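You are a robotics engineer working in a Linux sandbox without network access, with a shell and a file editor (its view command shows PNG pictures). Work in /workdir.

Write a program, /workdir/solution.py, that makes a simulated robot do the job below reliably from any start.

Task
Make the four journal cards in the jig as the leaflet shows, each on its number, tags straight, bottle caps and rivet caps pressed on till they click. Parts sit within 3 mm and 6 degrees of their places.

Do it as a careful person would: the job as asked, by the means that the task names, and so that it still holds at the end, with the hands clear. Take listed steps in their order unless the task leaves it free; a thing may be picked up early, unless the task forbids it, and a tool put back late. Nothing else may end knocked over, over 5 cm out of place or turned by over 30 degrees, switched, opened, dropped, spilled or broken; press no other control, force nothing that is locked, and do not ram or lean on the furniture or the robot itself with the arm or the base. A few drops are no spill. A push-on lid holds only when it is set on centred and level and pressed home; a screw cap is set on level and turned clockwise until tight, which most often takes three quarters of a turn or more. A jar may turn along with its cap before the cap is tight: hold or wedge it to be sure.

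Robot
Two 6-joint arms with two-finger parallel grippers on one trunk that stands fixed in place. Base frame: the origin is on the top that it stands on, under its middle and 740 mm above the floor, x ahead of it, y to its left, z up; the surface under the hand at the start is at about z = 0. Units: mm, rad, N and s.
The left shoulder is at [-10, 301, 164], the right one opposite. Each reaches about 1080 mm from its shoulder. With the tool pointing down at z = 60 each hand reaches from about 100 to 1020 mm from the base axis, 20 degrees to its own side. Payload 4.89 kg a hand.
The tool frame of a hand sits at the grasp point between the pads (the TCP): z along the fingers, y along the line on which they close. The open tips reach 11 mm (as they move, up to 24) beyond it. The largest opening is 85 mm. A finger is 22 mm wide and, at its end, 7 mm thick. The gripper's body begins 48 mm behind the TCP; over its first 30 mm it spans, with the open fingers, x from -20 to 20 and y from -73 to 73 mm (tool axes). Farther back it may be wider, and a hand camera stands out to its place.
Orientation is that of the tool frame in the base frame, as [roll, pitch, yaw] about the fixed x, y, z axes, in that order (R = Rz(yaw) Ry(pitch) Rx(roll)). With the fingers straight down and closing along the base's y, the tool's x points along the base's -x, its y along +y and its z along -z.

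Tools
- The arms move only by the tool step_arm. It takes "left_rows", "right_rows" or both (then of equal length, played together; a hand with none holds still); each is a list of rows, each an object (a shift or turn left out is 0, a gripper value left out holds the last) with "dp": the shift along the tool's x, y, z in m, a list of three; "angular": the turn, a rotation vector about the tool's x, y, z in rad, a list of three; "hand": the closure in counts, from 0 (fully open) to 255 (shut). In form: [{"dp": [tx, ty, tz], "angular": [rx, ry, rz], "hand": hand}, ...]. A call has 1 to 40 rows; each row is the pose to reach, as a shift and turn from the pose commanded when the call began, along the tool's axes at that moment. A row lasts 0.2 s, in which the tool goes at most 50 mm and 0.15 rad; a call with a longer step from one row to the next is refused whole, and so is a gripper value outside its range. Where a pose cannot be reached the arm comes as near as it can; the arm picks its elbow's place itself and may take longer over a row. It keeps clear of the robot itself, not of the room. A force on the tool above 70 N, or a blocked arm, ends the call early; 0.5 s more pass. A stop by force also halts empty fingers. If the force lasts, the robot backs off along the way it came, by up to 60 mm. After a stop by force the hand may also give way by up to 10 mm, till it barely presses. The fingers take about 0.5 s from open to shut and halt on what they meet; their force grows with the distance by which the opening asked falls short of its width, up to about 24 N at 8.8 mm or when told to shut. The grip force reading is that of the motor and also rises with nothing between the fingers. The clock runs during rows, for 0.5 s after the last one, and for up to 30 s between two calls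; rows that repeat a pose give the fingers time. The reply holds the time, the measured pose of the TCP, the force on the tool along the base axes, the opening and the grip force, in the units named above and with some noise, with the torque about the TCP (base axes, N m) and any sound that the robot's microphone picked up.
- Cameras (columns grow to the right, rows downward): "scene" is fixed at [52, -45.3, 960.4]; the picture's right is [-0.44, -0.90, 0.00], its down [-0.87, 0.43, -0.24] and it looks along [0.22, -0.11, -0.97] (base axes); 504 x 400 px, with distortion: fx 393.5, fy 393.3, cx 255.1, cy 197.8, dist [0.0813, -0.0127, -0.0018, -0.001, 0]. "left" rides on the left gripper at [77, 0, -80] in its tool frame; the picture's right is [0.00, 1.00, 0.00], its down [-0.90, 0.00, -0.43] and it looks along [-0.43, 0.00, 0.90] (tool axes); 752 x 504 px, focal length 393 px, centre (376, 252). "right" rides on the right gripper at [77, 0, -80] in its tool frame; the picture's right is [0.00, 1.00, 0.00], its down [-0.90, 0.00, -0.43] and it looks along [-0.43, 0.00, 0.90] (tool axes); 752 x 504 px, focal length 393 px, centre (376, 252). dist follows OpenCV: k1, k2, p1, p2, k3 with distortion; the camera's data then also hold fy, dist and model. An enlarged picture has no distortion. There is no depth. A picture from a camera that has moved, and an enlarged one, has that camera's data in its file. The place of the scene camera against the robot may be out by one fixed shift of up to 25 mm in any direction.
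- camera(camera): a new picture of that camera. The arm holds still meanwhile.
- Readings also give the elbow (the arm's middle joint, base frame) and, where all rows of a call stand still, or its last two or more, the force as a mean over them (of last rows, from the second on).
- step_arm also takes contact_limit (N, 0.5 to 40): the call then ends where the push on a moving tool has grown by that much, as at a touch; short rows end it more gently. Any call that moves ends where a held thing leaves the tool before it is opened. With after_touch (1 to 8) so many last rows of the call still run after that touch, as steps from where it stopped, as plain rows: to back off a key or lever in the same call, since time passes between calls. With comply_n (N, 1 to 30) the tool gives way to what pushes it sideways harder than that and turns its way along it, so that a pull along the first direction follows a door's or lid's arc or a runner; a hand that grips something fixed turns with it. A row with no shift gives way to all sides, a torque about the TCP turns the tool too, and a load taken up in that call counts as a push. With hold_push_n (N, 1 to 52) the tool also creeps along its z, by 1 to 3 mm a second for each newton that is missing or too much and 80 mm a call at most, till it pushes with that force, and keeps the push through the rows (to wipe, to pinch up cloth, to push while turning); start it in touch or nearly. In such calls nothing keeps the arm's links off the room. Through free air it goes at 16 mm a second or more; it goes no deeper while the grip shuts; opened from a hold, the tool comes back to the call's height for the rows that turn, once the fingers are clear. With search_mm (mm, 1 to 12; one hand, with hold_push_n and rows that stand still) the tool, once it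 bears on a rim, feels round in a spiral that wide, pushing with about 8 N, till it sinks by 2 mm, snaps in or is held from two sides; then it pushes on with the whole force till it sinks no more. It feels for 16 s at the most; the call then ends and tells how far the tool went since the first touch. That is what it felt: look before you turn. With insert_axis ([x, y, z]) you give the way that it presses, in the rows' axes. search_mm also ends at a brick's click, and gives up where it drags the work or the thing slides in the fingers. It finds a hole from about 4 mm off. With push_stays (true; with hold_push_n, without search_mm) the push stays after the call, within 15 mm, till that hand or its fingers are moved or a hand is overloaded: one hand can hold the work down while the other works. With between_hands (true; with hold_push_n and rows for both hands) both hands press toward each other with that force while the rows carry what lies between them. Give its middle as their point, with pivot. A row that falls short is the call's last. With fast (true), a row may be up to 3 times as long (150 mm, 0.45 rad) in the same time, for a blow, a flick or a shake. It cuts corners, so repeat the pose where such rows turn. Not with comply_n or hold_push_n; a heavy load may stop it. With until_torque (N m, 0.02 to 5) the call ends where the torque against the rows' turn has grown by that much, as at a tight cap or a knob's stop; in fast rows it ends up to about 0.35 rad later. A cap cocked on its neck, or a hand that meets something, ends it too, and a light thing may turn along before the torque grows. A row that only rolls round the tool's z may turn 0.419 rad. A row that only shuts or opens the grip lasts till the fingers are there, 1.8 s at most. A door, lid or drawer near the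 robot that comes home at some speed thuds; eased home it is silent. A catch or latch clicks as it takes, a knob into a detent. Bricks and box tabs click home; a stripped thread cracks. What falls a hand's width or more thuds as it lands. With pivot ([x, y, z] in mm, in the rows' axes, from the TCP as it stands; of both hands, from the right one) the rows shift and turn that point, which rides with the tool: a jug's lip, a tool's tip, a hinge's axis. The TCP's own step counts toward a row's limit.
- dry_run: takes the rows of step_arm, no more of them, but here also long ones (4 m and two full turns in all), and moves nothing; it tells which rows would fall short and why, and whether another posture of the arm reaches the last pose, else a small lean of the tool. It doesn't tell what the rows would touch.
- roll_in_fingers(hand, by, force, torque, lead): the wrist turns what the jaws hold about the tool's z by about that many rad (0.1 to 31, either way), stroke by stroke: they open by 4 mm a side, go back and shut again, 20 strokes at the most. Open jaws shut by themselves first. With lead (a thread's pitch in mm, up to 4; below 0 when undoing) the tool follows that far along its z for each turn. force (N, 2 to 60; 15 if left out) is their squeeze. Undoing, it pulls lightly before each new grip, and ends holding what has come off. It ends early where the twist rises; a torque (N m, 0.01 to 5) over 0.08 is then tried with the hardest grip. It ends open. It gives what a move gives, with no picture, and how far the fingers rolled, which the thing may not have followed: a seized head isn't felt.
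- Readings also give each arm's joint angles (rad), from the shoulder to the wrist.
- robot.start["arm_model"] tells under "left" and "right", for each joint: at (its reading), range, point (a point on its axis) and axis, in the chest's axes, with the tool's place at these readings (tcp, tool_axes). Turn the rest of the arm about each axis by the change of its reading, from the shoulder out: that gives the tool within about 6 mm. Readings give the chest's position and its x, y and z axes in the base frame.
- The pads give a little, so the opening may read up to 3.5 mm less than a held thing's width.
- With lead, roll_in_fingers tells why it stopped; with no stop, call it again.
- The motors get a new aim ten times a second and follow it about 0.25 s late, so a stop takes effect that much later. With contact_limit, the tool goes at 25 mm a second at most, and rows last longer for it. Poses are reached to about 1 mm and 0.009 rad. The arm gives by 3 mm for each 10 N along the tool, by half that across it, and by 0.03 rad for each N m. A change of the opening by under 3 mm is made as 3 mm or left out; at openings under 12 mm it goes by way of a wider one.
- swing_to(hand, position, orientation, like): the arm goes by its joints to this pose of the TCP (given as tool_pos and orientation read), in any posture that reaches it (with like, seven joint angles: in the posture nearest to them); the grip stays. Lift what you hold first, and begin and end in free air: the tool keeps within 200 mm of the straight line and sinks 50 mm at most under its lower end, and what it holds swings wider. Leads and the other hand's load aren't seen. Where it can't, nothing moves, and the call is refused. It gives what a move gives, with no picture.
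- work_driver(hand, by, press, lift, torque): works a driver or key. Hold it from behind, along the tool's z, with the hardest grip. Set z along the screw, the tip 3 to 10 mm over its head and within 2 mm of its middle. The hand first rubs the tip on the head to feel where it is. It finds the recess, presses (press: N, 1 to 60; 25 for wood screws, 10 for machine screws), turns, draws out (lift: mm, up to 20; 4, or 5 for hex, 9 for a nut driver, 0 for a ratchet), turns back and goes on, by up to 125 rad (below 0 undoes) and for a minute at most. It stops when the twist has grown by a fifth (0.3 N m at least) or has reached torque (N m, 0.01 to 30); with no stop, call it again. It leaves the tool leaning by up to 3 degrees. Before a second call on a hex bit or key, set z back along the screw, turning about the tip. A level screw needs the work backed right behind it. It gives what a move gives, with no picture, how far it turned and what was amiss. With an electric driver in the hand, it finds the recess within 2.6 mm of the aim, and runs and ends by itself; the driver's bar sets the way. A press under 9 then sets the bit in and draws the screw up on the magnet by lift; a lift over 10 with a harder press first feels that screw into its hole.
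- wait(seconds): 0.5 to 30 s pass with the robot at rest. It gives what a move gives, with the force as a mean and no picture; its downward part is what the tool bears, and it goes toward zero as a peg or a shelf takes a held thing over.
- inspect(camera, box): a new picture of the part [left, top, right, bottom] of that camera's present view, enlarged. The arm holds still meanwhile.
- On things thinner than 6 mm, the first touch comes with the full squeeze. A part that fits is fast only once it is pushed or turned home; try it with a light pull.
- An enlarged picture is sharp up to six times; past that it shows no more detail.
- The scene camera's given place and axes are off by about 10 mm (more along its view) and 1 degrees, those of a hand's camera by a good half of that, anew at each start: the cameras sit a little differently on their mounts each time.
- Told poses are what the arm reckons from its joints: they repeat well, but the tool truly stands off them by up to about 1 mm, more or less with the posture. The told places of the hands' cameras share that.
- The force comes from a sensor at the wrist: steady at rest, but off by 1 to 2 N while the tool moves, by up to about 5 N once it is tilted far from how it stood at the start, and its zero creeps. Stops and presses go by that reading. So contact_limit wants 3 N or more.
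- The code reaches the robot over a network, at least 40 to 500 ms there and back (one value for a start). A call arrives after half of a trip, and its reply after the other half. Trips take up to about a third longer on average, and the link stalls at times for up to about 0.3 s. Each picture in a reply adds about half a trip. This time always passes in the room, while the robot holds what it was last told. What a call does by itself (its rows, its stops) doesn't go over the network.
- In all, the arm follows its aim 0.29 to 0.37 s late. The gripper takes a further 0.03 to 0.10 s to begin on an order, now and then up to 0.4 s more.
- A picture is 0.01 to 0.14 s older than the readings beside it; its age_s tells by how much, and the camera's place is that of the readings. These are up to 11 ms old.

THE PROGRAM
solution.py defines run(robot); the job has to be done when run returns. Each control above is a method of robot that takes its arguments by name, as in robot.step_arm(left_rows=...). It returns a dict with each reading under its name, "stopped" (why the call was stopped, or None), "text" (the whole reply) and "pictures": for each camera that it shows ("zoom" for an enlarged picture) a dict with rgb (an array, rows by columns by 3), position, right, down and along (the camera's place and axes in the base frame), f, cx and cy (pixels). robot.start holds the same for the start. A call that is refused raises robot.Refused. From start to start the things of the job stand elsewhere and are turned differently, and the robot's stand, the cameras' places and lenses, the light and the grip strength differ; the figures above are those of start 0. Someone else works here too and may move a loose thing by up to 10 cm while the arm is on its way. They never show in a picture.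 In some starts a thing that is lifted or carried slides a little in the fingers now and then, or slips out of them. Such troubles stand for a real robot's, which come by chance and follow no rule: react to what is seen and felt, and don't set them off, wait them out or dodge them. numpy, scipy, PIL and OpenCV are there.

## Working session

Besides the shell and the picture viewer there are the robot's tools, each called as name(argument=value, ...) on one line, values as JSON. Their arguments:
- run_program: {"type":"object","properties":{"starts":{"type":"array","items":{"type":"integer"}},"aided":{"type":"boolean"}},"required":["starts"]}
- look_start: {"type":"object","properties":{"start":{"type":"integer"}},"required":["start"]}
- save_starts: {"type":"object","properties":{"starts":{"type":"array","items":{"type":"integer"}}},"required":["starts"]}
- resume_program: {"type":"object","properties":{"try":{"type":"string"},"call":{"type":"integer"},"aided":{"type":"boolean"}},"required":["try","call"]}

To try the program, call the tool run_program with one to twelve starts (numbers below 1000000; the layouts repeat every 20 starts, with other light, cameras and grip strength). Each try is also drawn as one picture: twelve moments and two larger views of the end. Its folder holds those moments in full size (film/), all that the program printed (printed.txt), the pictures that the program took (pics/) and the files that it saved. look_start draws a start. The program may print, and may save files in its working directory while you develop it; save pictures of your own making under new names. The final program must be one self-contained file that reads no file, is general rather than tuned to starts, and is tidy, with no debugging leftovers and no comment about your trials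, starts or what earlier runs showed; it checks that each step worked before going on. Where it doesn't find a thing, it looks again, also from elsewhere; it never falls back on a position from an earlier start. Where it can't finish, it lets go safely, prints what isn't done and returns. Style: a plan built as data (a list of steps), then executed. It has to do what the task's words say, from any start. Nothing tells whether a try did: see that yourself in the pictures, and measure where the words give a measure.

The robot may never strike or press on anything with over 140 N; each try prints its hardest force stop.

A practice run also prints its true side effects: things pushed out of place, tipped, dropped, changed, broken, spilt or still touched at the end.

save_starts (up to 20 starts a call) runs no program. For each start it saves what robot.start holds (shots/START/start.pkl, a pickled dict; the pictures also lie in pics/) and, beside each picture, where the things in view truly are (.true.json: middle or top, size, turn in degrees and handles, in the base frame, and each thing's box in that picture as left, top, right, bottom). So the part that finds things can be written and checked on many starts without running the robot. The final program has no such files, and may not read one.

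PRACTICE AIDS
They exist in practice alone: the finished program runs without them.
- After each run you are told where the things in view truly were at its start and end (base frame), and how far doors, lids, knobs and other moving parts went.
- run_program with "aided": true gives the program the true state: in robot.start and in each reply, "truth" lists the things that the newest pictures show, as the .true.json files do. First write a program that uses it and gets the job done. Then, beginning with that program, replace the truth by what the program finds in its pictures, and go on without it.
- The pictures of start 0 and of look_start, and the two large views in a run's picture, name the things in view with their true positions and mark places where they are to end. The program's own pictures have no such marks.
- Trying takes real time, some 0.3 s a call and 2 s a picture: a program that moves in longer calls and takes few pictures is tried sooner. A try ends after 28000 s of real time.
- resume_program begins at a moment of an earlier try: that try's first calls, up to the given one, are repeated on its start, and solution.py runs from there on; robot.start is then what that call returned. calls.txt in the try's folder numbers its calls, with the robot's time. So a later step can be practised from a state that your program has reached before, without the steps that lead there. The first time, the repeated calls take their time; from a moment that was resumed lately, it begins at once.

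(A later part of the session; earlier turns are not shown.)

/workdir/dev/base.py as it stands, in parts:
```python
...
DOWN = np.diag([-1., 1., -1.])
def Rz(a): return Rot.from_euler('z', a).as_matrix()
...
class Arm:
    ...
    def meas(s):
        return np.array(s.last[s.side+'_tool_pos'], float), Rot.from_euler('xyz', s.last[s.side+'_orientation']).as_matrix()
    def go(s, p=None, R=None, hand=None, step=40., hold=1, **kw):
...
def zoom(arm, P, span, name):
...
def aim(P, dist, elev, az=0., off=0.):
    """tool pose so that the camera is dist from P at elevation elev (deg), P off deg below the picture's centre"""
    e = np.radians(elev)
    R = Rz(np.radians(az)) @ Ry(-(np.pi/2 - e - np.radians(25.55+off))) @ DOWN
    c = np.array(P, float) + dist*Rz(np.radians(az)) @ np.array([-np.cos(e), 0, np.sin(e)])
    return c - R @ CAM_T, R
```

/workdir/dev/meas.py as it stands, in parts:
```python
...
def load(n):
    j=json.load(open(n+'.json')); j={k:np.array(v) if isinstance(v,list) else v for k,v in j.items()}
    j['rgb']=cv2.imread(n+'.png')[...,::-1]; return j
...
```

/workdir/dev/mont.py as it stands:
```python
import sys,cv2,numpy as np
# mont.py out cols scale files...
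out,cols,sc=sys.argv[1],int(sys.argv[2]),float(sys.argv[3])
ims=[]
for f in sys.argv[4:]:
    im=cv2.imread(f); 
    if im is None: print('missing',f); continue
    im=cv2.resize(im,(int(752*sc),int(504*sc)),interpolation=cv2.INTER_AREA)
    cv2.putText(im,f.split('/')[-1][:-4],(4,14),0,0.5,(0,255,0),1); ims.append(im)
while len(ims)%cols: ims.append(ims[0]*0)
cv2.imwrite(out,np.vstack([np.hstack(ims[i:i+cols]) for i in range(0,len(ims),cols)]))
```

run_program(starts=[0], aided=true)

```text
start 0: the program ran to its end; ended at 145 s after 103 calls; force stops 0; side effects: none; picture: runs/009_start0/film.png
truly, at the start (base frame, mm): number eight card middle [284.0, 146.0, 23.0], turned -83.0 degrees; yellow daisy middle [316.0, -337.0, 19.0], turned -90.0 degrees; wish tag middle [353.0, 143.0, 19.0], turned -83.0 degrees; number five card middle [198.0, 136.0, 23.0], turned -83.0 degrees; white daisy middle [452.0, -337.0, 19.0], turned -90.0 degrees; wish tag middle [363.0, 54.0, 19.0], turned -83.0 degrees; number three card middle [297.0, 35.0, 23.0], turned -83.0 degrees; orange daisy middle [248.0, -337.0, 19.0], turned -90.0 degrees; wish tag middle [402.0, 149.0, 19.0], turned -83.0 degrees; number nine card middle [211.0, 25.0, 23.0], turned -83.0 degrees; pink daisy middle [384.0, -337.0, 19.0], turned -90.0 degrees; wish tag middle [413.0, 60.0, 19.0], turned -83.0 degrees; navy bottle cap middle [248.0, -403.0, 19.0], turned -90.0 degrees; brass rivet cap middle [285.0, -440.0, 14.0], turned -152.0 degrees; navy bottle cap middle [316.0, -403.0, 19.0], turned -90.0 degrees; brass rivet cap middle [290.0, -507.0, 5.0], turned -166.0 degrees
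truly, at the end (base frame, mm): number eight card middle [284.0, 146.0, 23.0], turned -83.0 degrees; yellow daisy middle [316.0, -337.0, 19.0], turned -90.0 degrees; number five card middle [198.0, 136.0, 23.0], turned -83.0 degrees; white daisy middle [452.0, -337.0, 19.0], turned -90.0 degrees; wish tag middle [275.0, -238.0, 25.0], turned -90.0 degrees; number three card middle [297.0, 35.0, 23.0], turned -83.0 degrees; orange daisy middle [248.0, -337.0, 19.0], turned -90.0 degrees; wish tag middle [402.0, 149.0, 19.0], turned -83.0 degrees; number nine card middle [290.0, -215.0, 26.0], turned -90.0 degrees; pink daisy middle [290.0, -196.0, 25.0], turned -90.0 degrees; wish tag middle [413.0, 60.0, 19.0], turned -83.0 degrees; navy bottle cap middle [248.0, -403.0, 19.0], turned -90.0 degrees; brass rivet cap middle [275.0, -226.0, 31.0], turned -156.0 degrees; navy bottle cap middle [290.0, -195.0, 32.0], turned -88.0 degrees; brass rivet cap middle [290.0, -507.0, 5.0], turned -166.0 degrees; navy bottle cap middle [384.0, -403.0, 19.0], turned -90.0 degrees
wish tag [402.0, 149.0, 19.0] -83.0 0
    wish tag [413.0, 60.0, 19.0] -83.0 0
down [284.9, -440.2, 34.7] F [0.5, 0.3, 0.0] gap 23.9 0.0 None | []
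grip [284.9, -440.2, 34.7] F [0.2, 0.0, 0.0] gap 12.8 18.3 None | []
lift [285.1, -440.4, 84.6] F [0.1, 0.0, -0.5] gap 12.8 18.1 None | []
over [274.4, -227.0, 65.8] F [0.3, 0.4, 0.0] gap 12.8 18.3 None | []
stopped stopped in row 12 (left hand): the force on the tool changed by as muc
put [274.7, -226.7, 52.9] F [0.0, 1.2, 1.0] gap 12.8 17.6 stopped in row 12 (left hand): the force on the tool changed by as much as was asked; the commanded pose now lies on the row's line, as far along as the tool got | []
time_s: 123.8
left_tool_pos: [274.7, -226.7, 52.9]
left_orientation: [-3.14, -0.004, 1.121]
left_force: [0.0, 1.2, 1.0]
left_moment: [-0.06, -0.05, 0.04]
left_finger_gap: 12.8
left_finger_force: 17.6
left_joint angles: [1.052, 0.607, 0.0, 1.552, 2.157, 1.573, -0.969]
left_elbow: [173.9, 206.1, 513.0]
right_tool_pos: [199.4, -286.1, 559.5]
right_orientation: [3.14, 0.0, 3.141]
right_force: [0.2, -0.2, -1.0]
right_moment: [0.05, 0.04, -0.01]
right_finger_gap: 85.1
right_finger_force: 0.0
right_joint angles: [-0.002, -0.581, 0.0, 1.347, 0.768, 1.569, -0.003]
right_elbow: [-173.1, -412.0, 519.1]
left joints allow a turn about the tool's z of: [2.094, -4.014]
chest position: [-0.0, 0.0, 163.9]
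chest axes: [[1.0, 0.0, 0.0], [0.0, 1.0, 0.0], [0.0, 0.0, 1.0]]
stopped in row 12 (left hand): the force on the tool changed by as much as was asked; the commanded pose now lies on the row's line, as far along as the tool got
press [274.7, -226.7, 52.8] F [-0.2, 1.3, 4.3] gap 12.8 17.9 None | []
press [274.8, -226.7, 52.6] F [-0.4, 2.3, 6.5] gap 12.8 18.1 None | []
press [274.8, -226.8, 52.5] F [-0.9, 2.6, 8.8] gap 12.8 18.0 None | []
press [274.6, -226.5, 50.8] F [-1.6, 4.1, 10.7] gap 12.8 18.1 None | []
press [274.5, -226.7, 50.1] F [-1.0, 2.7, 10.6] gap 12.8 18.5 None | []
short [ 274.7 -226.7   43.9] [ 274.5 -226.7   50. ]
press [274.5, -226.7, 50.0] F [-1.3, 3.3, 13.5] gap 12.8 18.0 None | []
press [274.5, -226.7, 49.9] F [-1.8, 4.9, 18.0] gap 12.8 18.3 None | []
press [274.5, -226.7, 49.8] F [-2.3, 5.3, 20.2] gap 12.8 17.7 None | []
ease [274.5, -226.7, 49.8] F [-0.3, 1.7, 6.9] gap 12.8 17.9 None | []
open [274.5, -226.7, 49.9] F [0.2, 0.2, -0.1] gap 20.0 0.0 None | []
short [ 274.5 -226.7  110. ] [ 274.5 -226.8  103.7]
    brass rivet cap [275.0, -226.0, 31.0] -156.0 0
    brass rivet cap [290.0, -507.0, 5.0] -166.0 0
```

```bash
cd /workdir; grep -v "^left_\|^right_\|^chest\|^time\|^left joints" runs/009_start0/printed.txt | cut -c1-200; cd runs/009_start0; python3 ../../dev/mont.py ../../tmp/a.png 4 0.66 card_look.png card_held.png card_heldz.png card_done.png daisy_look.png daisy_held.png daisy_heldz.png daisy_done.png cap_look.png cap_held.png cap_heldz.png cap_done.png tag_look.png tag_held.png tag_heldz.png tag_done.png rivet_look.png side.png rivet_heldz.png rivet_done.png
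```

```text
down [210.8, 25.0, 33.6] F [0.1, 0.0, -0.1] gap 68.4 0.0 None | []
grip [210.9, 25.0, 33.8] F [-0.1, -0.2, 0.2] gap 56.0 18.6 None | []
lift [211.0, 25.1, 83.7] F [0.1, 0.0, -0.8] gap 56.0 18.7 None | []
over [289.2, -215.6, 50.6] F [0.1, -0.3, -0.1] gap 56.0 18.3 None | []
stopped stopped in row 11 (left hand): the force on the tool changed by as muc
put [289.5, -215.1, 40.0] F [-0.5, 1.6, 0.3] gap 56.0 18.0 stopped in row 11 (left hand): the force on the tool changed by as much as was asked; the commanded pose now lies on the row's line, as far a
stopped in row 11 (left hand): the force on the tool changed by as much as was asked; the commanded pose now lies on the row's line, as far along as the tool got
open [289.6, -215.4, 40.2] F [0.0, 0.0, 0.0] gap 66.1 0.1 None | []
    number nine card [289.0, -215.0, 26.0] -90.0 0
down [384.5, -337.7, 38.8] F [0.2, 0.0, -0.1] gap 48.1 0.1 None | []
grip [384.6, -337.7, 38.9] F [0.0, 0.0, 0.4] gap 38.0 18.5 None | []
lift [384.1, -337.8, 89.6] F [0.0, 0.0, -0.7] gap 38.0 18.1 None | []
over [290.0, -196.4, 58.6] F [0.3, -0.1, 0.1] gap 38.0 18.0 None | []
stopped stopped in row 12 (left hand): the force on the tool changed by as muc
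put [289.9, -196.2, 45.6] F [0.1, 0.3, 1.0] gap 38.0 18.4 stopped in row 12 (left hand): the force on the tool changed by as much as was asked; the commanded pose now lies on the row's line, as far al
stopped in row 12 (left hand): the force on the tool changed by as much as was asked; the commanded pose now lies on the row's line, as far along as the tool got
open [289.8, -196.2, 45.6] F [-0.1, -0.1, 0.1] gap 46.1 0.1 None | []
    pink daisy [290.0, -195.0, 25.0] -90.0 0
down [315.8, -402.9, 39.9] F [0.1, -0.4, 0.3] gap 40.0 0.0 None | []
grip [315.8, -402.9, 39.9] F [0.5, 0.1, -0.2] gap 29.2 18.4 None | []
lift [315.8, -403.3, 89.7] F [0.0, -0.2, -0.9] gap 29.2 18.4 None | []
over [290.1, -196.1, 64.9] F [0.0, 0.4, -0.1] gap 29.2 19.0 None | []
stopped stopped in row 11 (left hand): the force on the tool changed by as muc
put [290.1, -196.5, 54.7] F [0.3, 0.0, 0.8] gap 29.2 18.7 stopped in row 11 (left hand): the force on the tool changed by as much as was asked; the commanded pose now lies on the row's line, as far al
stopped in row 11 (left hand): the force on the tool changed by as much as was asked; the commanded pose now lies on the row's line, as far along as the tool got
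press [290.1, -196.5, 54.5] F [0.2, 0.3, 2.3] gap 29.2 18.8 None | []
press [290.3, -195.2, 51.6] F [-1.2, 2.5, 2.2] gap 29.2 18.3 None | []
press [289.9, -195.3, 51.1] F [-0.8, 4.3, 4.5] gap 29.2 18.6 None | []
press [289.7, -195.3, 50.7] F [0.8, 4.0, 5.2] gap 29.2 17.9 None | []
press [290.0, -195.4, 49.8] F [-0.3, 2.1, 7.5] gap 29.2 18.3 None | []
press [290.0, -195.6, 49.5] F [-0.4, 2.9, 9.6] gap 29.2 18.0 None | []
short [ 290.1 -196.5   44.2] [ 290.  -195.6   49.3]
press [290.0, -195.6, 49.3] F [-0.6, 2.8, 11.7] gap 29.2 18.2 None | []
press [290.0, -195.6, 49.3] F [-1.6, 4.5, 16.8] gap 29.2 18.2 None | []
ease [290.0, -195.6, 49.4] F [-0.1, 1.3, 6.2] gap 29.2 18.5 None | []
open [290.0, -195.5, 49.7] F [0.8, 0.0, -0.1] gap 38.3 0.0 None | []
short [ 290.  -195.6  110. ] [ 290.2 -196.1  104.8]
    navy bottle cap [248.0, -403.0, 19.0] -90.0 0
    brass rivet cap [285.0, -440.0, 14.0] -152.0 0
    navy bottle cap [290.0, -195.0, 32.0] -88.0 0
    brass rivet cap [290.0, -507.0, 5.0] -166.0 0
down [362.1, 59.6, 40.3] F [-0.2, 0.0, 0.2] gap 28.4 0.1 None | []
grip [362.1, 59.6, 40.3] F [0.2, 0.2, 0.1] gap 18.0 19.5 None | []
lift [362.0, 59.6, 89.6] F [0.2, -0.3, -0.4] gap 18.0 19.0 None | []
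over [274.6, -232.6, 60.2] F [0.0, 0.0, 0.3] gap 18.0 19.0 None | []
stopped stopped in row 9 (left hand): the force on the tool changed by as much
put [274.8, -232.5, 51.8] F [0.0, 0.6, -0.3] gap 18.0 18.9 stopped in row 9 (left hand): the force on the tool changed by as much as was asked; the commanded pose now lies on the row's line, as far al
stopped in row 9 (left hand): the force on the tool changed by as much as was asked; the commanded pose now lies on the row's line, as far along as the tool got
open [274.9, -232.5, 51.9] F [0.1, 0.3, -0.2] gap 23.9 0.0 None | []
    wish tag [353.0, 143.0, 19.0] -83.0 0
    wish tag [275.0, -238.0, 25.0] -90.0 0
    wish tag [402.0, 149.0, 19.0] -83.0 0
    wish tag [413.0, 60.0, 19.0] -83.0 0
down [284.9, -440.2, 34.7] F [0.5, 0.3, 0.0] gap 23.9 0.0 None | []
grip [284.9, -440.2, 34.7] F [0.2, 0.0, 0.0] gap 12.8 18.3 None | []
lift [285.1, -440.4, 84.6] F [0.1, 0.0, -0.5] gap 12.8 18.1 None | []
over [274.4, -227.0, 65.8] F [0.3, 0.4, 0.0] gap 12.8 18.3 None | []
stopped stopped in row 12 (left hand): the force on the tool changed by as muc
put [274.7, -226.7, 52.9] F [0.0, 1.2, 1.0] gap 12.8 17.6 stopped in row 12 (left hand): the force on the tool changed by as much as was asked; the commanded pose now lies on the row's line, as far al
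stopped in row 12 (left hand): the force on the tool changed by as much as was asked; the commanded pose now lies on the row's line, as far along as the tool got
press [274.7, -226.7, 52.8] F [-0.2, 1.3, 4.3] gap 12.8 17.9 None | []
press [274.8, -226.7, 52.6] F [-0.4, 2.3, 6.5] gap 12.8 18.1 None | []
press [274.8, -226.8, 52.5] F [-0.9, 2.6, 8.8] gap 12.8 18.0 None | []
press [274.6, -226.5, 50.8] F [-1.6, 4.1, 10.7] gap 12.8 18.1 None | []
press [274.5, -226.7, 50.1] F [-1.0, 2.7, 10.6] gap 12.8 18.5 None | []
short [ 274.7 -226.7   43.9] [ 274.5 -226.7   50. ]
press [274.5, -226.7, 50.0] F [-1.3, 3.3, 13.5] gap 12.8 18.0 None | []
press [274.5, -226.7, 49.9] F [-1.8, 4.9, 18.0] gap 12.8 18.3 None | []
press [274.5, -226.7, 49.8] F [-2.3, 5.3, 20.2] gap 12.8 17.7 None | []
ease [274.5, -226.7, 49.8] F [-0.3, 1.7, 6.9] gap 12.8 17.9 None | []
open [274.5, -226.7, 49.9] F [0.2, 0.2, -0.1] gap 20.0 0.0 None | []
short [ 274.5 -226.7  110. ] [ 274.5 -226.8  103.7]
    brass rivet cap [275.0, -226.0, 31.0] -156.0 0
    brass rivet cap [290.0, -507.0, 5.0] -166.0 0
```

View /workdir/tmp/a.png

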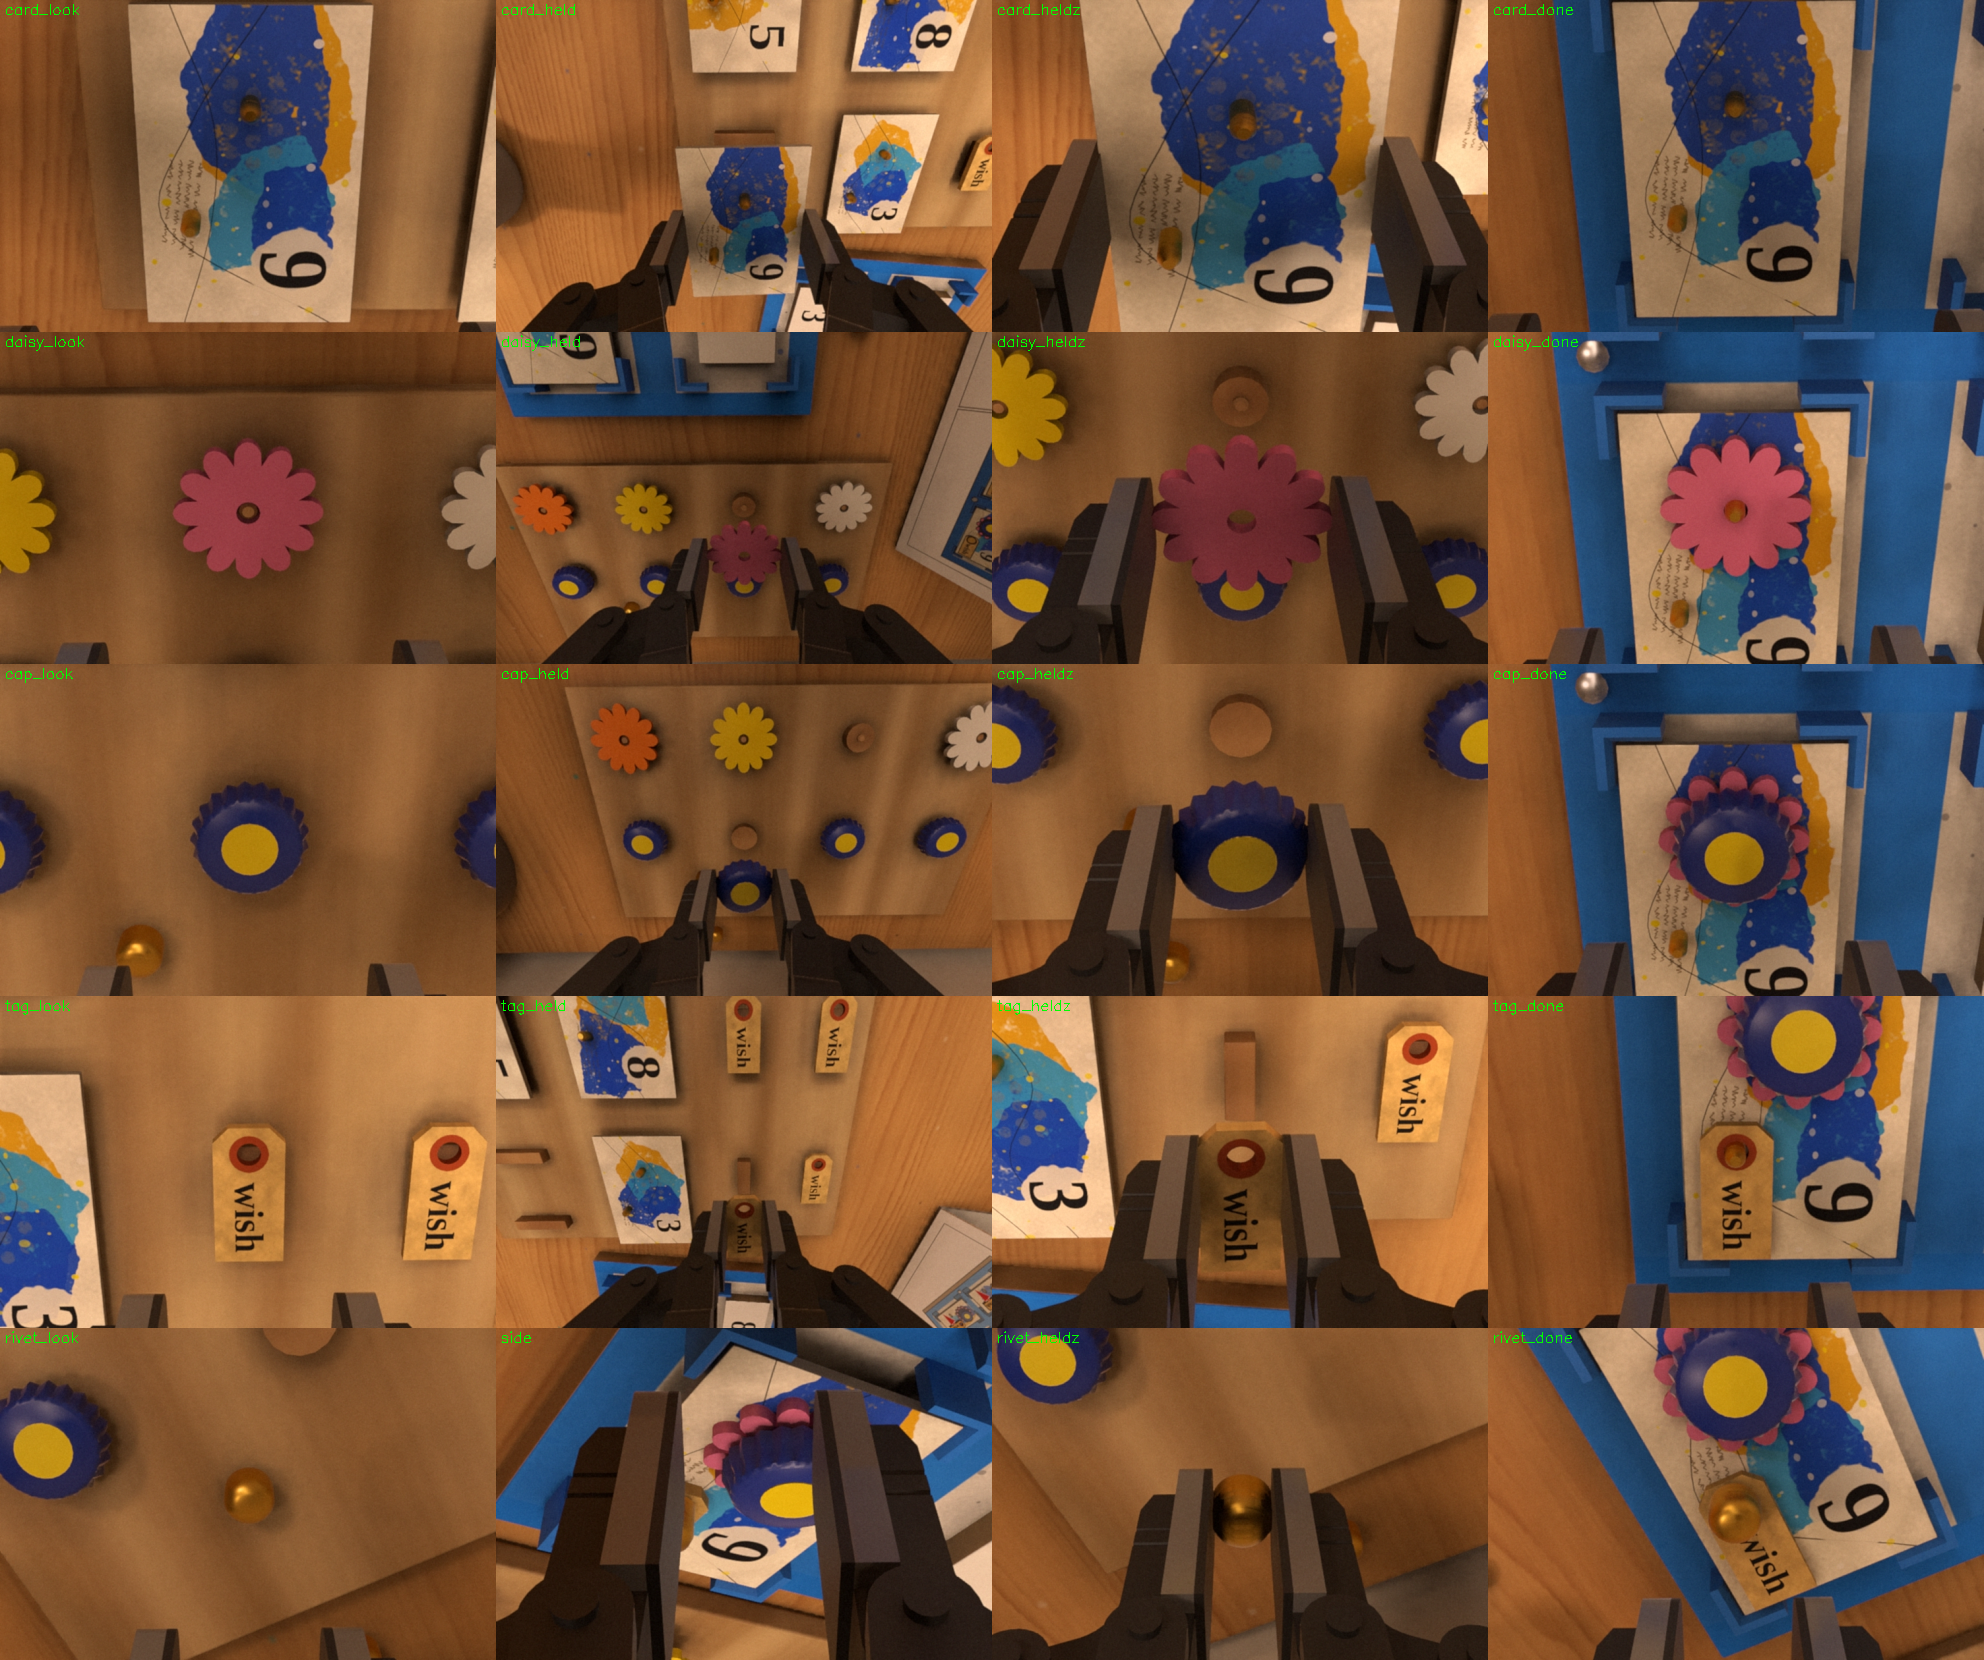

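```bash
cd /workdir; cat runs/009_start0/calls.txt | cut -c1-220 | sed -n 38,104p
```

```text
38 55.1 s step_arm
39 56.7 s step_arm
40 58.9 s step_arm
41 60.5 s step_arm
42 60.6 s camera
43 60.7 s inspect
44 63.2 s step_arm
45 64.7 s step_arm
46 67.5 s step_arm
47 68.8 s step_arm
48 70.2 s step_arm
49 71.6 s step_arm
50 73.0 s step_arm
51 74.3 s step_arm
52 75.7 s step_arm
53 77.1 s step_arm
54 78.5 s step_arm
55 79.9 s step_arm
56 82.5 s step_arm
57 84.0 s step_arm
58 84.1 s inspect
59 84.3 s camera
60 85.5 s step_arm
61 88.1 s step_arm
62 88.2 s inspect
63 89.8 s step_arm
64 91.4 s step_arm
65 93.4 s step_arm
66 95.0 s step_arm
67 95.1 s camera
68 95.2 s inspect
69 98.1 s step_arm
70 99.6 s step_arm
71 102.1 s step_arm
72 103.9 s step_arm
73 105.5 s step_arm
74 105.5 s inspect
75 105.7 s camera
76 106.9 s step_arm
77 109.3 s step_arm
78 109.4 s inspect
79 111.0 s step_arm
80 112.6 s step_arm
81 114.8 s step_arm
82 116.4 s step_arm
83 116.5 s camera
84 116.6 s inspect
85 119.0 s step_arm
86 120.6 s step_arm
87 123.8 s step_arm
88 125.2 s step_arm
89 126.6 s step_arm
90 128.0 s step_arm
91 129.3 s step_arm
92 130.7 s step_arm
93 132.1 s step_arm
94 133.5 s step_arm
95 134.8 s step_arm
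96 136.2 s step_arm
97 138.4 s step_arm
98 140.0 s step_arm
99 140.1 s inspect
100 140.2 s camera
101 142.9 s step_arm
102 144.6 s step_arm
103 144.8 s inspect
```

```bash
cd /workdir; cat > dev/e6.py <<'E'
def H(gap): return int(round(255*(1-gap/85.1)))
def tip(gap): return np.sqrt(57.15**2-(gap/2-5.5)**2)-32.85
def run(robot):
    L = Arm(robot, 'left')
    def show(tag):
        r = L.last
        extra = [l for l in r['text'].split('\n') if not l.startswith(('left', 'right', 'chest', 'time'))]
        print(tag, r['left_tool_pos'], 'F', r['left_force'], 'gap', r['left_finger_gap'], r['left_finger_force'], extra, [k for k in r if not k.startswith(('left', 'right', 'chest', 'time'))])
    def tr(word):
        r = robot.camera(camera='left')
        for t in r['truth']:
            if word in t['name']: print('   ', t['name'], t['centre'], t['yaw'], t['tilt'], t.get('foot_top_z'))
    for xy, top, name in (((290, -195.3), 36, 'bottle'), ((274.7, -226.5), 36, 'rivet')):
        L.go([*xy, 90], hand=255, hold=3)
        L.go([*xy, top + 24 + 4], hold=2)
        L.go([*xy, top + 24 - 6], step=1, hold=0, contact_limit=3); show('touch')
        p = L.p.copy()
        for k in range(1, 14):
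            r = robot.step_arm(left_rows=[dict(dp=[0, 0, 0.001])]*3); L.last = r; show('press')
        r = robot.step_arm(left_rows=[dict(dp=[0, 0, -0.02])]*3); L.last = r; L.p, L.R = L.meas()
        L.go([*xy, 110], hand=0, hold=3)
        tr(name)
    P = (290, -215)
    for az in (-60, -120):
        p, Rm = aim([*P, 25], 200, 25, az, 15); L.go([p[0], p[1], 120], Rm); L.go(p, hold=3); zoom(L, [*P, 25], 90, 'side%d' % -az); L.go([p[0], p[1], 120])
E
cat dev/base.py dev/e6.py > solution.py
```

```text
(no output)
```

resume_program(try="009_start0", call=98, aided=true)

```text
start 0: the program ran to its end; ended at 205 s after 46 calls; force stops 0; side effects: none; picture: runs/010_start0/film.png
truly, at the start (base frame, mm): number eight card middle [284.0, 146.0, 23.0], turned -83.0 degrees; yellow daisy middle [316.0, -337.0, 19.0], turned -90.0 degrees; wish tag middle [353.0, 143.0, 19.0], turned -83.0 degrees; number five card middle [198.0, 136.0, 23.0], turned -83.0 degrees; white daisy middle [452.0, -337.0, 19.0], turned -90.0 degrees; wish tag middle [363.0, 54.0, 19.0], turned -83.0 degrees; number three card middle [297.0, 35.0, 23.0], turned -83.0 degrees; orange daisy middle [248.0, -337.0, 19.0], turned -90.0 degrees; wish tag middle [402.0, 149.0, 19.0], turned -83.0 degrees; number nine card middle [211.0, 25.0, 23.0], turned -83.0 degrees; pink daisy middle [384.0, -337.0, 19.0], turned -90.0 degrees; wish tag middle [413.0, 60.0, 19.0], turned -83.0 degrees; navy bottle cap middle [248.0, -403.0, 19.0], turned -90.0 degrees; brass rivet cap middle [285.0, -440.0, 14.0], turned -152.0 degrees; navy bottle cap middle [316.0, -403.0, 19.0], turned -90.0 degrees; brass rivet cap middle [290.0, -507.0, 5.0], turned -166.0 degrees
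truly, at the end (base frame, mm): number eight card middle [284.0, 146.0, 23.0], turned -83.0 degrees; yellow daisy middle [316.0, -337.0, 19.0], turned -90.0 degrees; wish tag middle [353.0, 143.0, 19.0], turned -83.0 degrees; number five card middle [198.0, 136.0, 23.0], turned -83.0 degrees; white daisy middle [452.0, -337.0, 19.0], turned -90.0 degrees; wish tag middle [275.0, -238.0, 25.0], turned -90.0 degrees; number three card middle [297.0, 35.0, 23.0], turned -83.0 degrees; orange daisy middle [248.0, -337.0, 19.0], turned -90.0 degrees; wish tag middle [402.0, 149.0, 19.0], turned -83.0 degrees; number nine card middle [290.0, -215.0, 26.0], turned -90.0 degrees; pink daisy middle [290.0, -196.0, 25.0], turned -90.0 degrees; wish tag middle [413.0, 60.0, 19.0], turned -83.0 degrees; navy bottle cap middle [248.0, -403.0, 19.0], turned -90.0 degrees; brass rivet cap middle [275.0, -226.0, 31.0], turned -156.0 degrees; navy bottle cap middle [290.0, -195.0, 30.0], turned -88.0 degrees; brass rivet cap middle [290.0, -507.0, 5.0], turned -166.0 degrees
195.5, 57.5] F [-2.3, 4.8, 16.3] gap 0.0 13.8 [] ['stopped', 'text', 'truth', 'pictures']
press [289.9, -195.5, 57.4] F [-2.8, 5.5, 19.0] gap 0.0 14.4 [] ['stopped', 'text', 'truth', 'pictures']
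press [289.9, -195.5, 57.3] F [-3.3, 6.4, 21.1] gap 0.0 13.3 [] ['stopped', 'text', 'truth', 'pictures']
press [289.9, -195.5, 57.3] F [-3.3, 6.9, 23.5] gap 0.0 14.3 [] ['stopped', 'text', 'truth', 'pictures']
press [290.0, -195.5, 57.2] F [-3.7, 7.5, 25.7] gap 0.0 14.2 [] ['stopped', 'text', 'truth', 'pictures']
    navy bottle cap [248.0, -403.0, 19.0] -90.0 0 [15.0, 23.0]
    navy bottle cap [290.0, -195.0, 30.0] -88.0 0 [26.0, 34.0]
stopped stopped in row 8 (left hand): the force on the tool changed by as much
touch [274.4, -227.1, 60.3] F [-0.1, 0.1, 0.8] gap 0.0 13.9 ["stopped in row 8 (left hand): the force on the tool changed by as much as was asked; the commanded pose now lies on the row's line, as far along as the tool got"] ['stopped', 'text', 'stopped in row 8 (left hand)', 'truth', 'pictures']
press [274.4, -227.1, 60.2] F [-0.3, 0.5, 2.3] gap 0.0 14.6 [] ['stopped', 'text', 'truth', 'pictures']
press [274.4, -227.2, 60.1] F [-0.6, 0.8, 4.9] gap 0.0 13.9 [] ['stopped', 'text', 'truth', 'pictures']
press [274.4, -227.2, 60.0] F [-1.0, 1.9, 7.2] gap 0.0 14.1 [] ['stopped', 'text', 'truth', 'pictures']
press [274.4, -227.2, 59.9] F [-1.4, 2.9, 9.5] gap 0.0 14.3 [] ['stopped', 'text', 'truth', 'pictures']
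press [274.4, -227.2, 59.8] F [-1.5, 3.1, 11.4] gap 0.0 13.8 [] ['stopped', 'text', 'truth', 'pictures']
press [274.4, -227.3, 59.8] F [-1.8, 3.9, 13.6] gap 0.0 14.5 [] ['stopped', 'text', 'truth', 'pictures']
press [274.4, -227.3, 59.8] F [-1.7, 4.0, 13.7] gap 0.0 14.1 [] ['stopped', 'text', 'truth', 'pictures']
press [274.4, -227.4, 59.5] F [-1.9, 4.6, 16.1] gap 0.0 14.3 [] ['stopped', 'text', 'truth', 'pictures']
press [274.4, -227.4, 59.5] F [-2.6, 5.1, 18.6] gap 0.0 14.3 [] ['stopped', 'text', 'truth', 'pictures']
press [274.4, -227.4, 59.4] F [-2.6, 5.9, 20.5] gap 0.0 14.2 [] ['stopped', 'text', 'truth', 'pictures']
press [274.4, -227.5, 59.4] F [-3.1, 6.6, 22.8] gap 0.0 13.9 [] ['stopped', 'text', 'truth', 'pictures']
press [274.4, -227.5, 59.3] F [-3.5, 6.9, 25.0] gap 0.0 13.9 [] ['stopped', 'text', 'truth', 'pictures']
press [274.4, -227.5, 59.3] F [-3.8, 7.7, 27.5] gap 0.0 13.6 [] ['stopped', 'text', 'truth', 'pictures']
    brass rivet cap [275.0, -226.0, 31.0] -156.0 0 [26.0, 36.0]
    brass rivet cap [290.0, -507.0, 5.0] -166.0 0 [0.0, 10.0]
```

```bash
cd /workdir; cut -c1-260 runs/010_start0/printed.txt | head -18;  cd runs/010_start0; python3 ../../dev/mont.py ../../tmp/a.png 2 1 side60.png side120.png
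```

```text
stopped stopped in row 9 (left hand): the force on the tool changed by as much
touch [289.9, -196.0, 59.3] F [0.0, 0.2, 1.2] gap 0.0 14.5 ["stopped in row 9 (left hand): the force on the tool changed by as much as was asked; the commanded pose now lies on the row's line, as far along as the tool got"] ['stopped', 'text', 'stopped in row 
press [289.9, -196.0, 59.2] F [0.1, 0.1, 2.6] gap 0.0 13.8 [] ['stopped', 'text', 'truth', 'pictures']
press [289.9, -196.0, 59.0] F [-0.3, 0.8, 4.8] gap 0.0 14.2 [] ['stopped', 'text', 'truth', 'pictures']
press [290.0, -196.1, 58.8] F [-0.6, 1.6, 7.2] gap 0.0 14.0 [] ['stopped', 'text', 'truth', 'pictures']
press [290.1, -195.8, 58.6] F [-0.9, 2.3, 9.4] gap 0.0 13.8 [] ['stopped', 'text', 'truth', 'pictures']
press [290.1, -195.8, 58.6] F [-0.9, 2.6, 9.4] gap 0.0 13.7 [] ['stopped', 'text', 'truth', 'pictures']
press [289.9, -195.5, 57.6] F [-1.3, 3.5, 11.7] gap 0.0 14.6 ['heard: snap'] ['stopped', 'text', 'heard', 'truth', 'pictures']
press [289.9, -195.5, 57.6] F [-1.5, 3.6, 12.6] gap 0.0 14.4 [] ['stopped', 'text', 'truth', 'pictures']
press [289.9, -195.5, 57.5] F [-1.7, 3.9, 14.3] gap 0.0 14.5 [] ['stopped', 'text', 'truth', 'pictures']
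press [289.9, -195.5, 57.5] F [-2.3, 4.8, 16.3] gap 0.0 13.8 [] ['stopped', 'text', 'truth', 'pictures']
press [289.9, -195.5, 57.4] F [-2.8, 5.5, 19.0] gap 0.0 14.4 [] ['stopped', 'text', 'truth', 'pictures']
press [289.9, -195.5, 57.3] F [-3.3, 6.4, 21.1] gap 0.0 13.3 [] ['stopped', 'text', 'truth', 'pictures']
press [289.9, -195.5, 57.3] F [-3.3, 6.9, 23.5] gap 0.0 14.3 [] ['stopped', 'text', 'truth', 'pictures']
press [290.0, -195.5, 57.2] F [-3.7, 7.5, 25.7] gap 0.0 14.2 [] ['stopped', 'text', 'truth', 'pictures']
    navy bottle cap [248.0, -403.0, 19.0] -90.0 0 [15.0, 23.0]
    navy bottle cap [290.0, -195.0, 30.0] -88.0 0 [26.0, 34.0]
stopped stopped in row 8 (left hand): the force on the tool changed by as much
```

View /workdir/tmp/a.png

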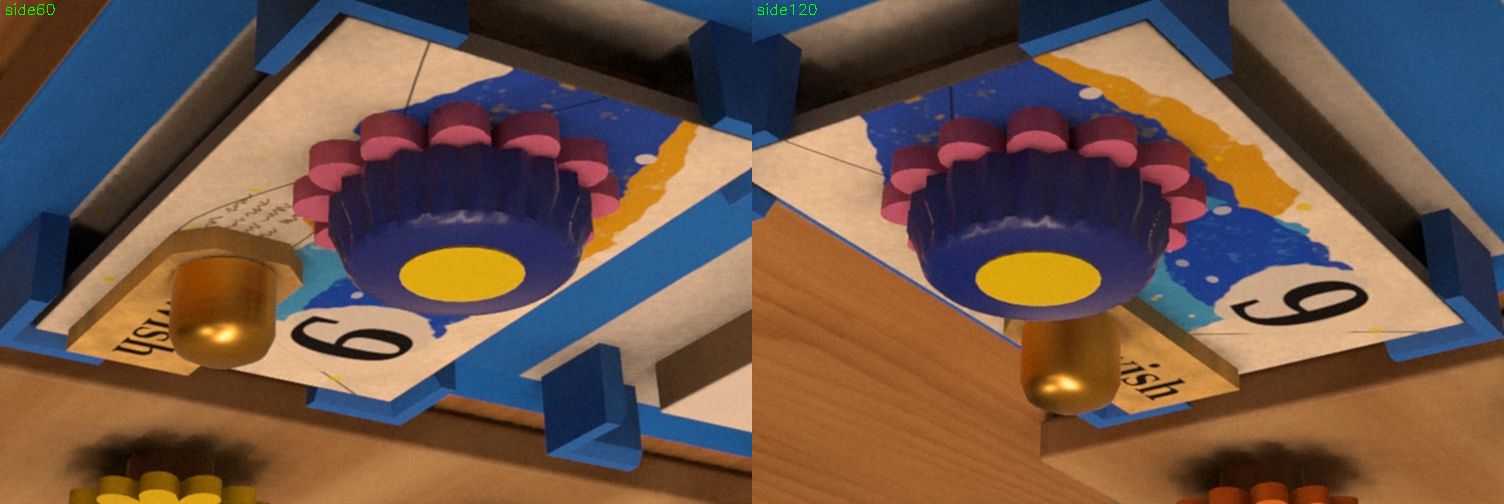

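```bash
cd /workdir; ls runs/010_start0/pics runs/009_start0/pics | head -30; python3 - <<'E'
import pickle,numpy as np,json,glob
np.set_printoptions(precision=2,suppress=True,linewidth=200)
for i in range(20):
    s=pickle.load(open(f'shots/{i}/start.pkl','rb'))
    print(i,np.round(s['left_tool_pos']),np.array(s['left_orientation']),np.round(s['right_tool_pos']),np.array(s['right_orientation']),np.array(s['right_joint angles']),np.round(s['pictures']['scene']['position']),s['chest position'])
for i in range(20):
    seen={}
    for j in (i,i+20):
      for f in glob.glob(f'shots/{j}/pics/*.true.json'):
        for t in json.load(open(f))['things']:
            if 'rivet' in t['name']: seen[tuple(t['centre'])]=1
    print(i,list(seen))
E
```

```text
runs/009_start0/pics:
000_left.json
000_left.png
000_right.json
000_right.png
000_scene.json
000_scene.png
006_zoom.json
006_zoom.png
013_left.json
013_left.png
014_zoom.json
014_zoom.png
021_zoom.json
021_zoom.png
022_left.json
022_left.png
026_zoom.json
026_zoom.png
032_left.json
032_left.png
033_zoom.json
033_zoom.png
041_zoom.json
041_zoom.png
042_left.json
042_left.png
046_zoom.json
046_zoom.png
052_left.json
0 [560. -28. 318.] [ 3.14  0.   -3.14] [ 338. -333.  271.] [3.14 0.   3.14] [-0.18 -0.58  0.    2.17  1.59  1.57 -0.18] [ 52. -45. 960.] [-0.0, 0.0, 163.9]
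1 [475.   7. 271.] [3.14 0.   3.14] [ 328. -343.  291.] [-3.14  0.    3.14] [-0.22 -0.62  0.    2.13  1.51  1.57 -0.22] [ -32. -132. 1022.] [0.0, -0.1, 163.9]
2 [474. -17. 301.] [ 3.14 -0.    3.14] [ 311. -359.  339.] [-3.14  0.   -3.14] [-0.31 -0.67  0.    2.02  1.36  1.57 -0.31] [ 92. -16. 985.] [0.0, -0.0, 164.1]
3 [475. -12. 260.] [ 3.14  0.   -3.14] [ 323. -349.  259.] [-3.14  0.   -3.14] [-0.25 -0.65  0.    2.22  1.58  1.57 -0.25] [109. 296. 830.] [0.1, -0.0, 164.0]
4 [475.  -2. 280.] [ 3.14  0.   -3.14] [ 290. -377.  328.] [3.14 0.   3.13] [-0.43 -0.75  0.    2.08  1.33  1.57 -0.42] [ 73.  96. 990.] [0.0, -0.1, 164.1]
5 [467. -84. 348.] [-3.14  0.    3.14] [ 151. -666.  317.] [ 3.14  0.   -3.14] [-1.76 -0.67  0.    2.08  1.42  1.57 -1.76] [ 105. -131.  955.] [-0.1, -0.0, 164.0]
6 [466. -88. 263.] [-3.14  0.    3.14] [ 308. -361.  331.] [-3.14  0.    3.14] [-0.32 -0.68  0.    2.05  1.37  1.57 -0.32] [ 94. 560. 585.] [-0.0, 0.1, 164.1]
7 [559. -39. 312.] [3.14 0.   3.14] [ 330. -341.  272.] [-3.14  0.   -3.14] [-0.21 -0.61  0.    2.18  1.57  1.57 -0.21] [ 93.  56. 982.] [-0.0, 0.0, 163.9]
8 [385. -52. 313.] [-3.14  0.   -3.14] [ 157. -671.  327.] [-3.14 -0.   -3.14] [-1.72 -0.64  0.    2.05  1.41  1.57 -1.72] [-95. -73. 823.] [-0.2, -0.0, 164.0]
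9 [560. -26. 325.] [-3.14  0.   -3.14] [ 264. -654.  291.] [ 3.14  0.   -3.14] [-1.3  -0.52  0.    2.09  1.57  1.57 -1.3 ] [ 112. -120. 1015.] [0.1, 0.1, 164.0]
10 [386. -44. 343.] [3.14 0.   3.14] [ 148. -664.  330.] [-3.14  0.   -3.14] [-1.77 -0.67  0.    2.05  1.38  1.57 -1.77] [-78. -55. 824.] [-0.0, 0.0, 164.1]
11 [384. -57. 327.] [-3.14  0.   -3.14] [ 384. -453.  243.] [ 3.14  0.   -3.14] [-0.53 -0.47  0.    2.19  1.72  1.57 -0.53] [  2.  75. 818.] [0.2, 0.0, 164.1]
12 [474. -30. 245.] [-3.14 -0.    3.14] [ 288. -378.  342.] [ 3.14  0.   -3.14] [-0.43 -0.75  0.    2.04  1.29  1.57 -0.43] [-79. -32. 813.] [-0.0, -0.1, 164.0]
13 [472. -46. 278.] [ 3.14  0.   -3.14] [ 161. -675.  336.] [ 3.14  0.   -3.14] [-1.7  -0.62  0.    2.02  1.4   1.57 -1.71] [-82. -50. 818.] [0.0, 0.0, 164.0]
14 [557. -64. 311.] [3.14 0.   3.14] [ 153. -668.  303.] [ 3.14  0.   -3.14] [-1.75 -0.66  0.    2.12  1.45  1.57 -1.75] [ 94. 452. 347.] [0.0, -0.1, 163.9]
15 [560. -27. 322.] [ 3.14  0.   -3.14] [ 336. -336.  336.] [-3.14  0.   -3.14] [-0.19 -0.58  0.    2.    1.42  1.57 -0.19] [  78.  -17. 1028.] [-0.1, -0.1, 164.0]
16 [388.  -7. 346.] [-3.14  0.   -3.14] [ 299. -369.  334.] [ 3.14  0.   -3.14] [-0.37 -0.71  0.    2.05  1.34  1.57 -0.37] [ 85. -52. 995.] [0.0, 0.1, 164.1]
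17 [472. -48. 276.] [-3.14  0.   -3.14] [ 318. -353.  255.] [-3.14  0.    3.14] [-0.27 -0.66  0.    2.24  1.58  1.57 -0.27] [  86. -120. 1039.] [-0.0, -0.1, 164.0]
18 [475.   5. 287.] [-3.14  0.   -3.14] [ 343. -328.  324.] [-3.14  0.   -3.14] [-0.15 -0.56  0.    2.02  1.47  1.57 -0.15] [ 51.  36. 986.] [-0.1, 0.0, 164.0]
19 [561.  19. 257.] [-3.14  0.   -3.14] [ 346. -325.  341.] [-3.14  0.   -3.14] [-0.14 -0.54  0.    1.97  1.43  1.57 -0.14] [ 64.  43. 975.] [0.0, 0.1, 163.8]
0 [(285.0, -440.0, 14.0), (290.0, -507.0, 5.0)]
1 [(528.0, -420.0, 5.0), (119.0, -160.0, 5.0)]
2 [(472.0, -248.0, 5.0), (163.0, -344.0, 5.0)]
3 [(493.0, -183.0, 5.0), (490.0, -282.0, 5.0)]
4 [(528.0, -446.0, 5.0), (457.0, -121.0, 5.0)]
5 [(420.0, -671.0, 14.0), (147.0, -638.0, 5.0), (371.0, -693.0, 14.0), (454.0, -454.0, 5.0)]
6 [(206.0, -250.0, 5.0), (473.0, -190.0, 5.0)]
7 [(163.0, -195.0, 5.0), (445.0, -525.0, 5.0)]
8 [(212.0, -425.0, 5.0), (442.0, -665.0, 5.0), (466.0, -490.0, 5.0)]
9 [(567.0, -673.0, 5.0), (308.0, -670.0, 14.0)]
10 [(495.0, -532.0, 5.0), (423.0, -769.0, 14.0)]
11 [(465.0, -583.0, 5.0), (173.0, -717.0, 5.0)]
12 [(593.0, -434.0, 5.0), (173.0, -199.0, 5.0)]
13 [(411.0, -801.0, 5.0), (318.0, -747.0, 14.0)]
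14 [(631.0, -759.0, 5.0), (97.0, -611.0, 5.0)]
15 [(612.0, -435.0, 5.0), (226.0, -210.0, 5.0)]
16 [(169.0, -149.0, 5.0), (492.0, -325.0, 5.0)]
17 [(463.0, -218.0, 5.0), (191.0, -171.0, 5.0)]
18 [(285.0, -454.0, 14.0), (454.0, -507.0, 5.0)]
19 [(147.0, -124.0, 5.0), (478.0, -476.0, 14.0)]
```

```bash
cd /workdir; cat > dev/e7.py <<'E'
def run(robot):
    np.set_printoptions(precision=2, suppress=True)
    L, R = Arm(robot, 'left'), Arm(robot, 'right')
    R.go([200, -286, 560])
    L.go([400, -27, 300])
    Rm = Rz(-np.pi/2) @ DOWN
    def err(tag):
        p, Q = L.meas(); print(tag, p - L.p, 1000*Rot.from_matrix(Q @ L.R.T).as_rotvec())
    for xy in [(290, -200), (380, -100), (380, -400), (250, -400), (210, 25), (290, -220)]:
        L.go([*xy, 120], Rm, hold=0); err('arrive')
        for k in range(3):
            L.go(hold=1); err('  hold')
        L.go([*xy, 70], step=15, hold=1); err(' down')
        L.go(hold=1); err('  hold')
        want = L.p.copy()
        for k in range(2):
            L.go(L.p + want - L.meas()[0], hold=1); print('   fix', L.meas()[0]-want)
        L.go(L.p - [0, 0, 10], step=1, hold=0, contact_limit=3); err(' slow'); print('   vs want', L.meas()[0]-want)
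        L.go([*xy, 120], hold=0)
E
cat dev/base.py dev/e7.py > solution.py
```

```text
(no output)
```

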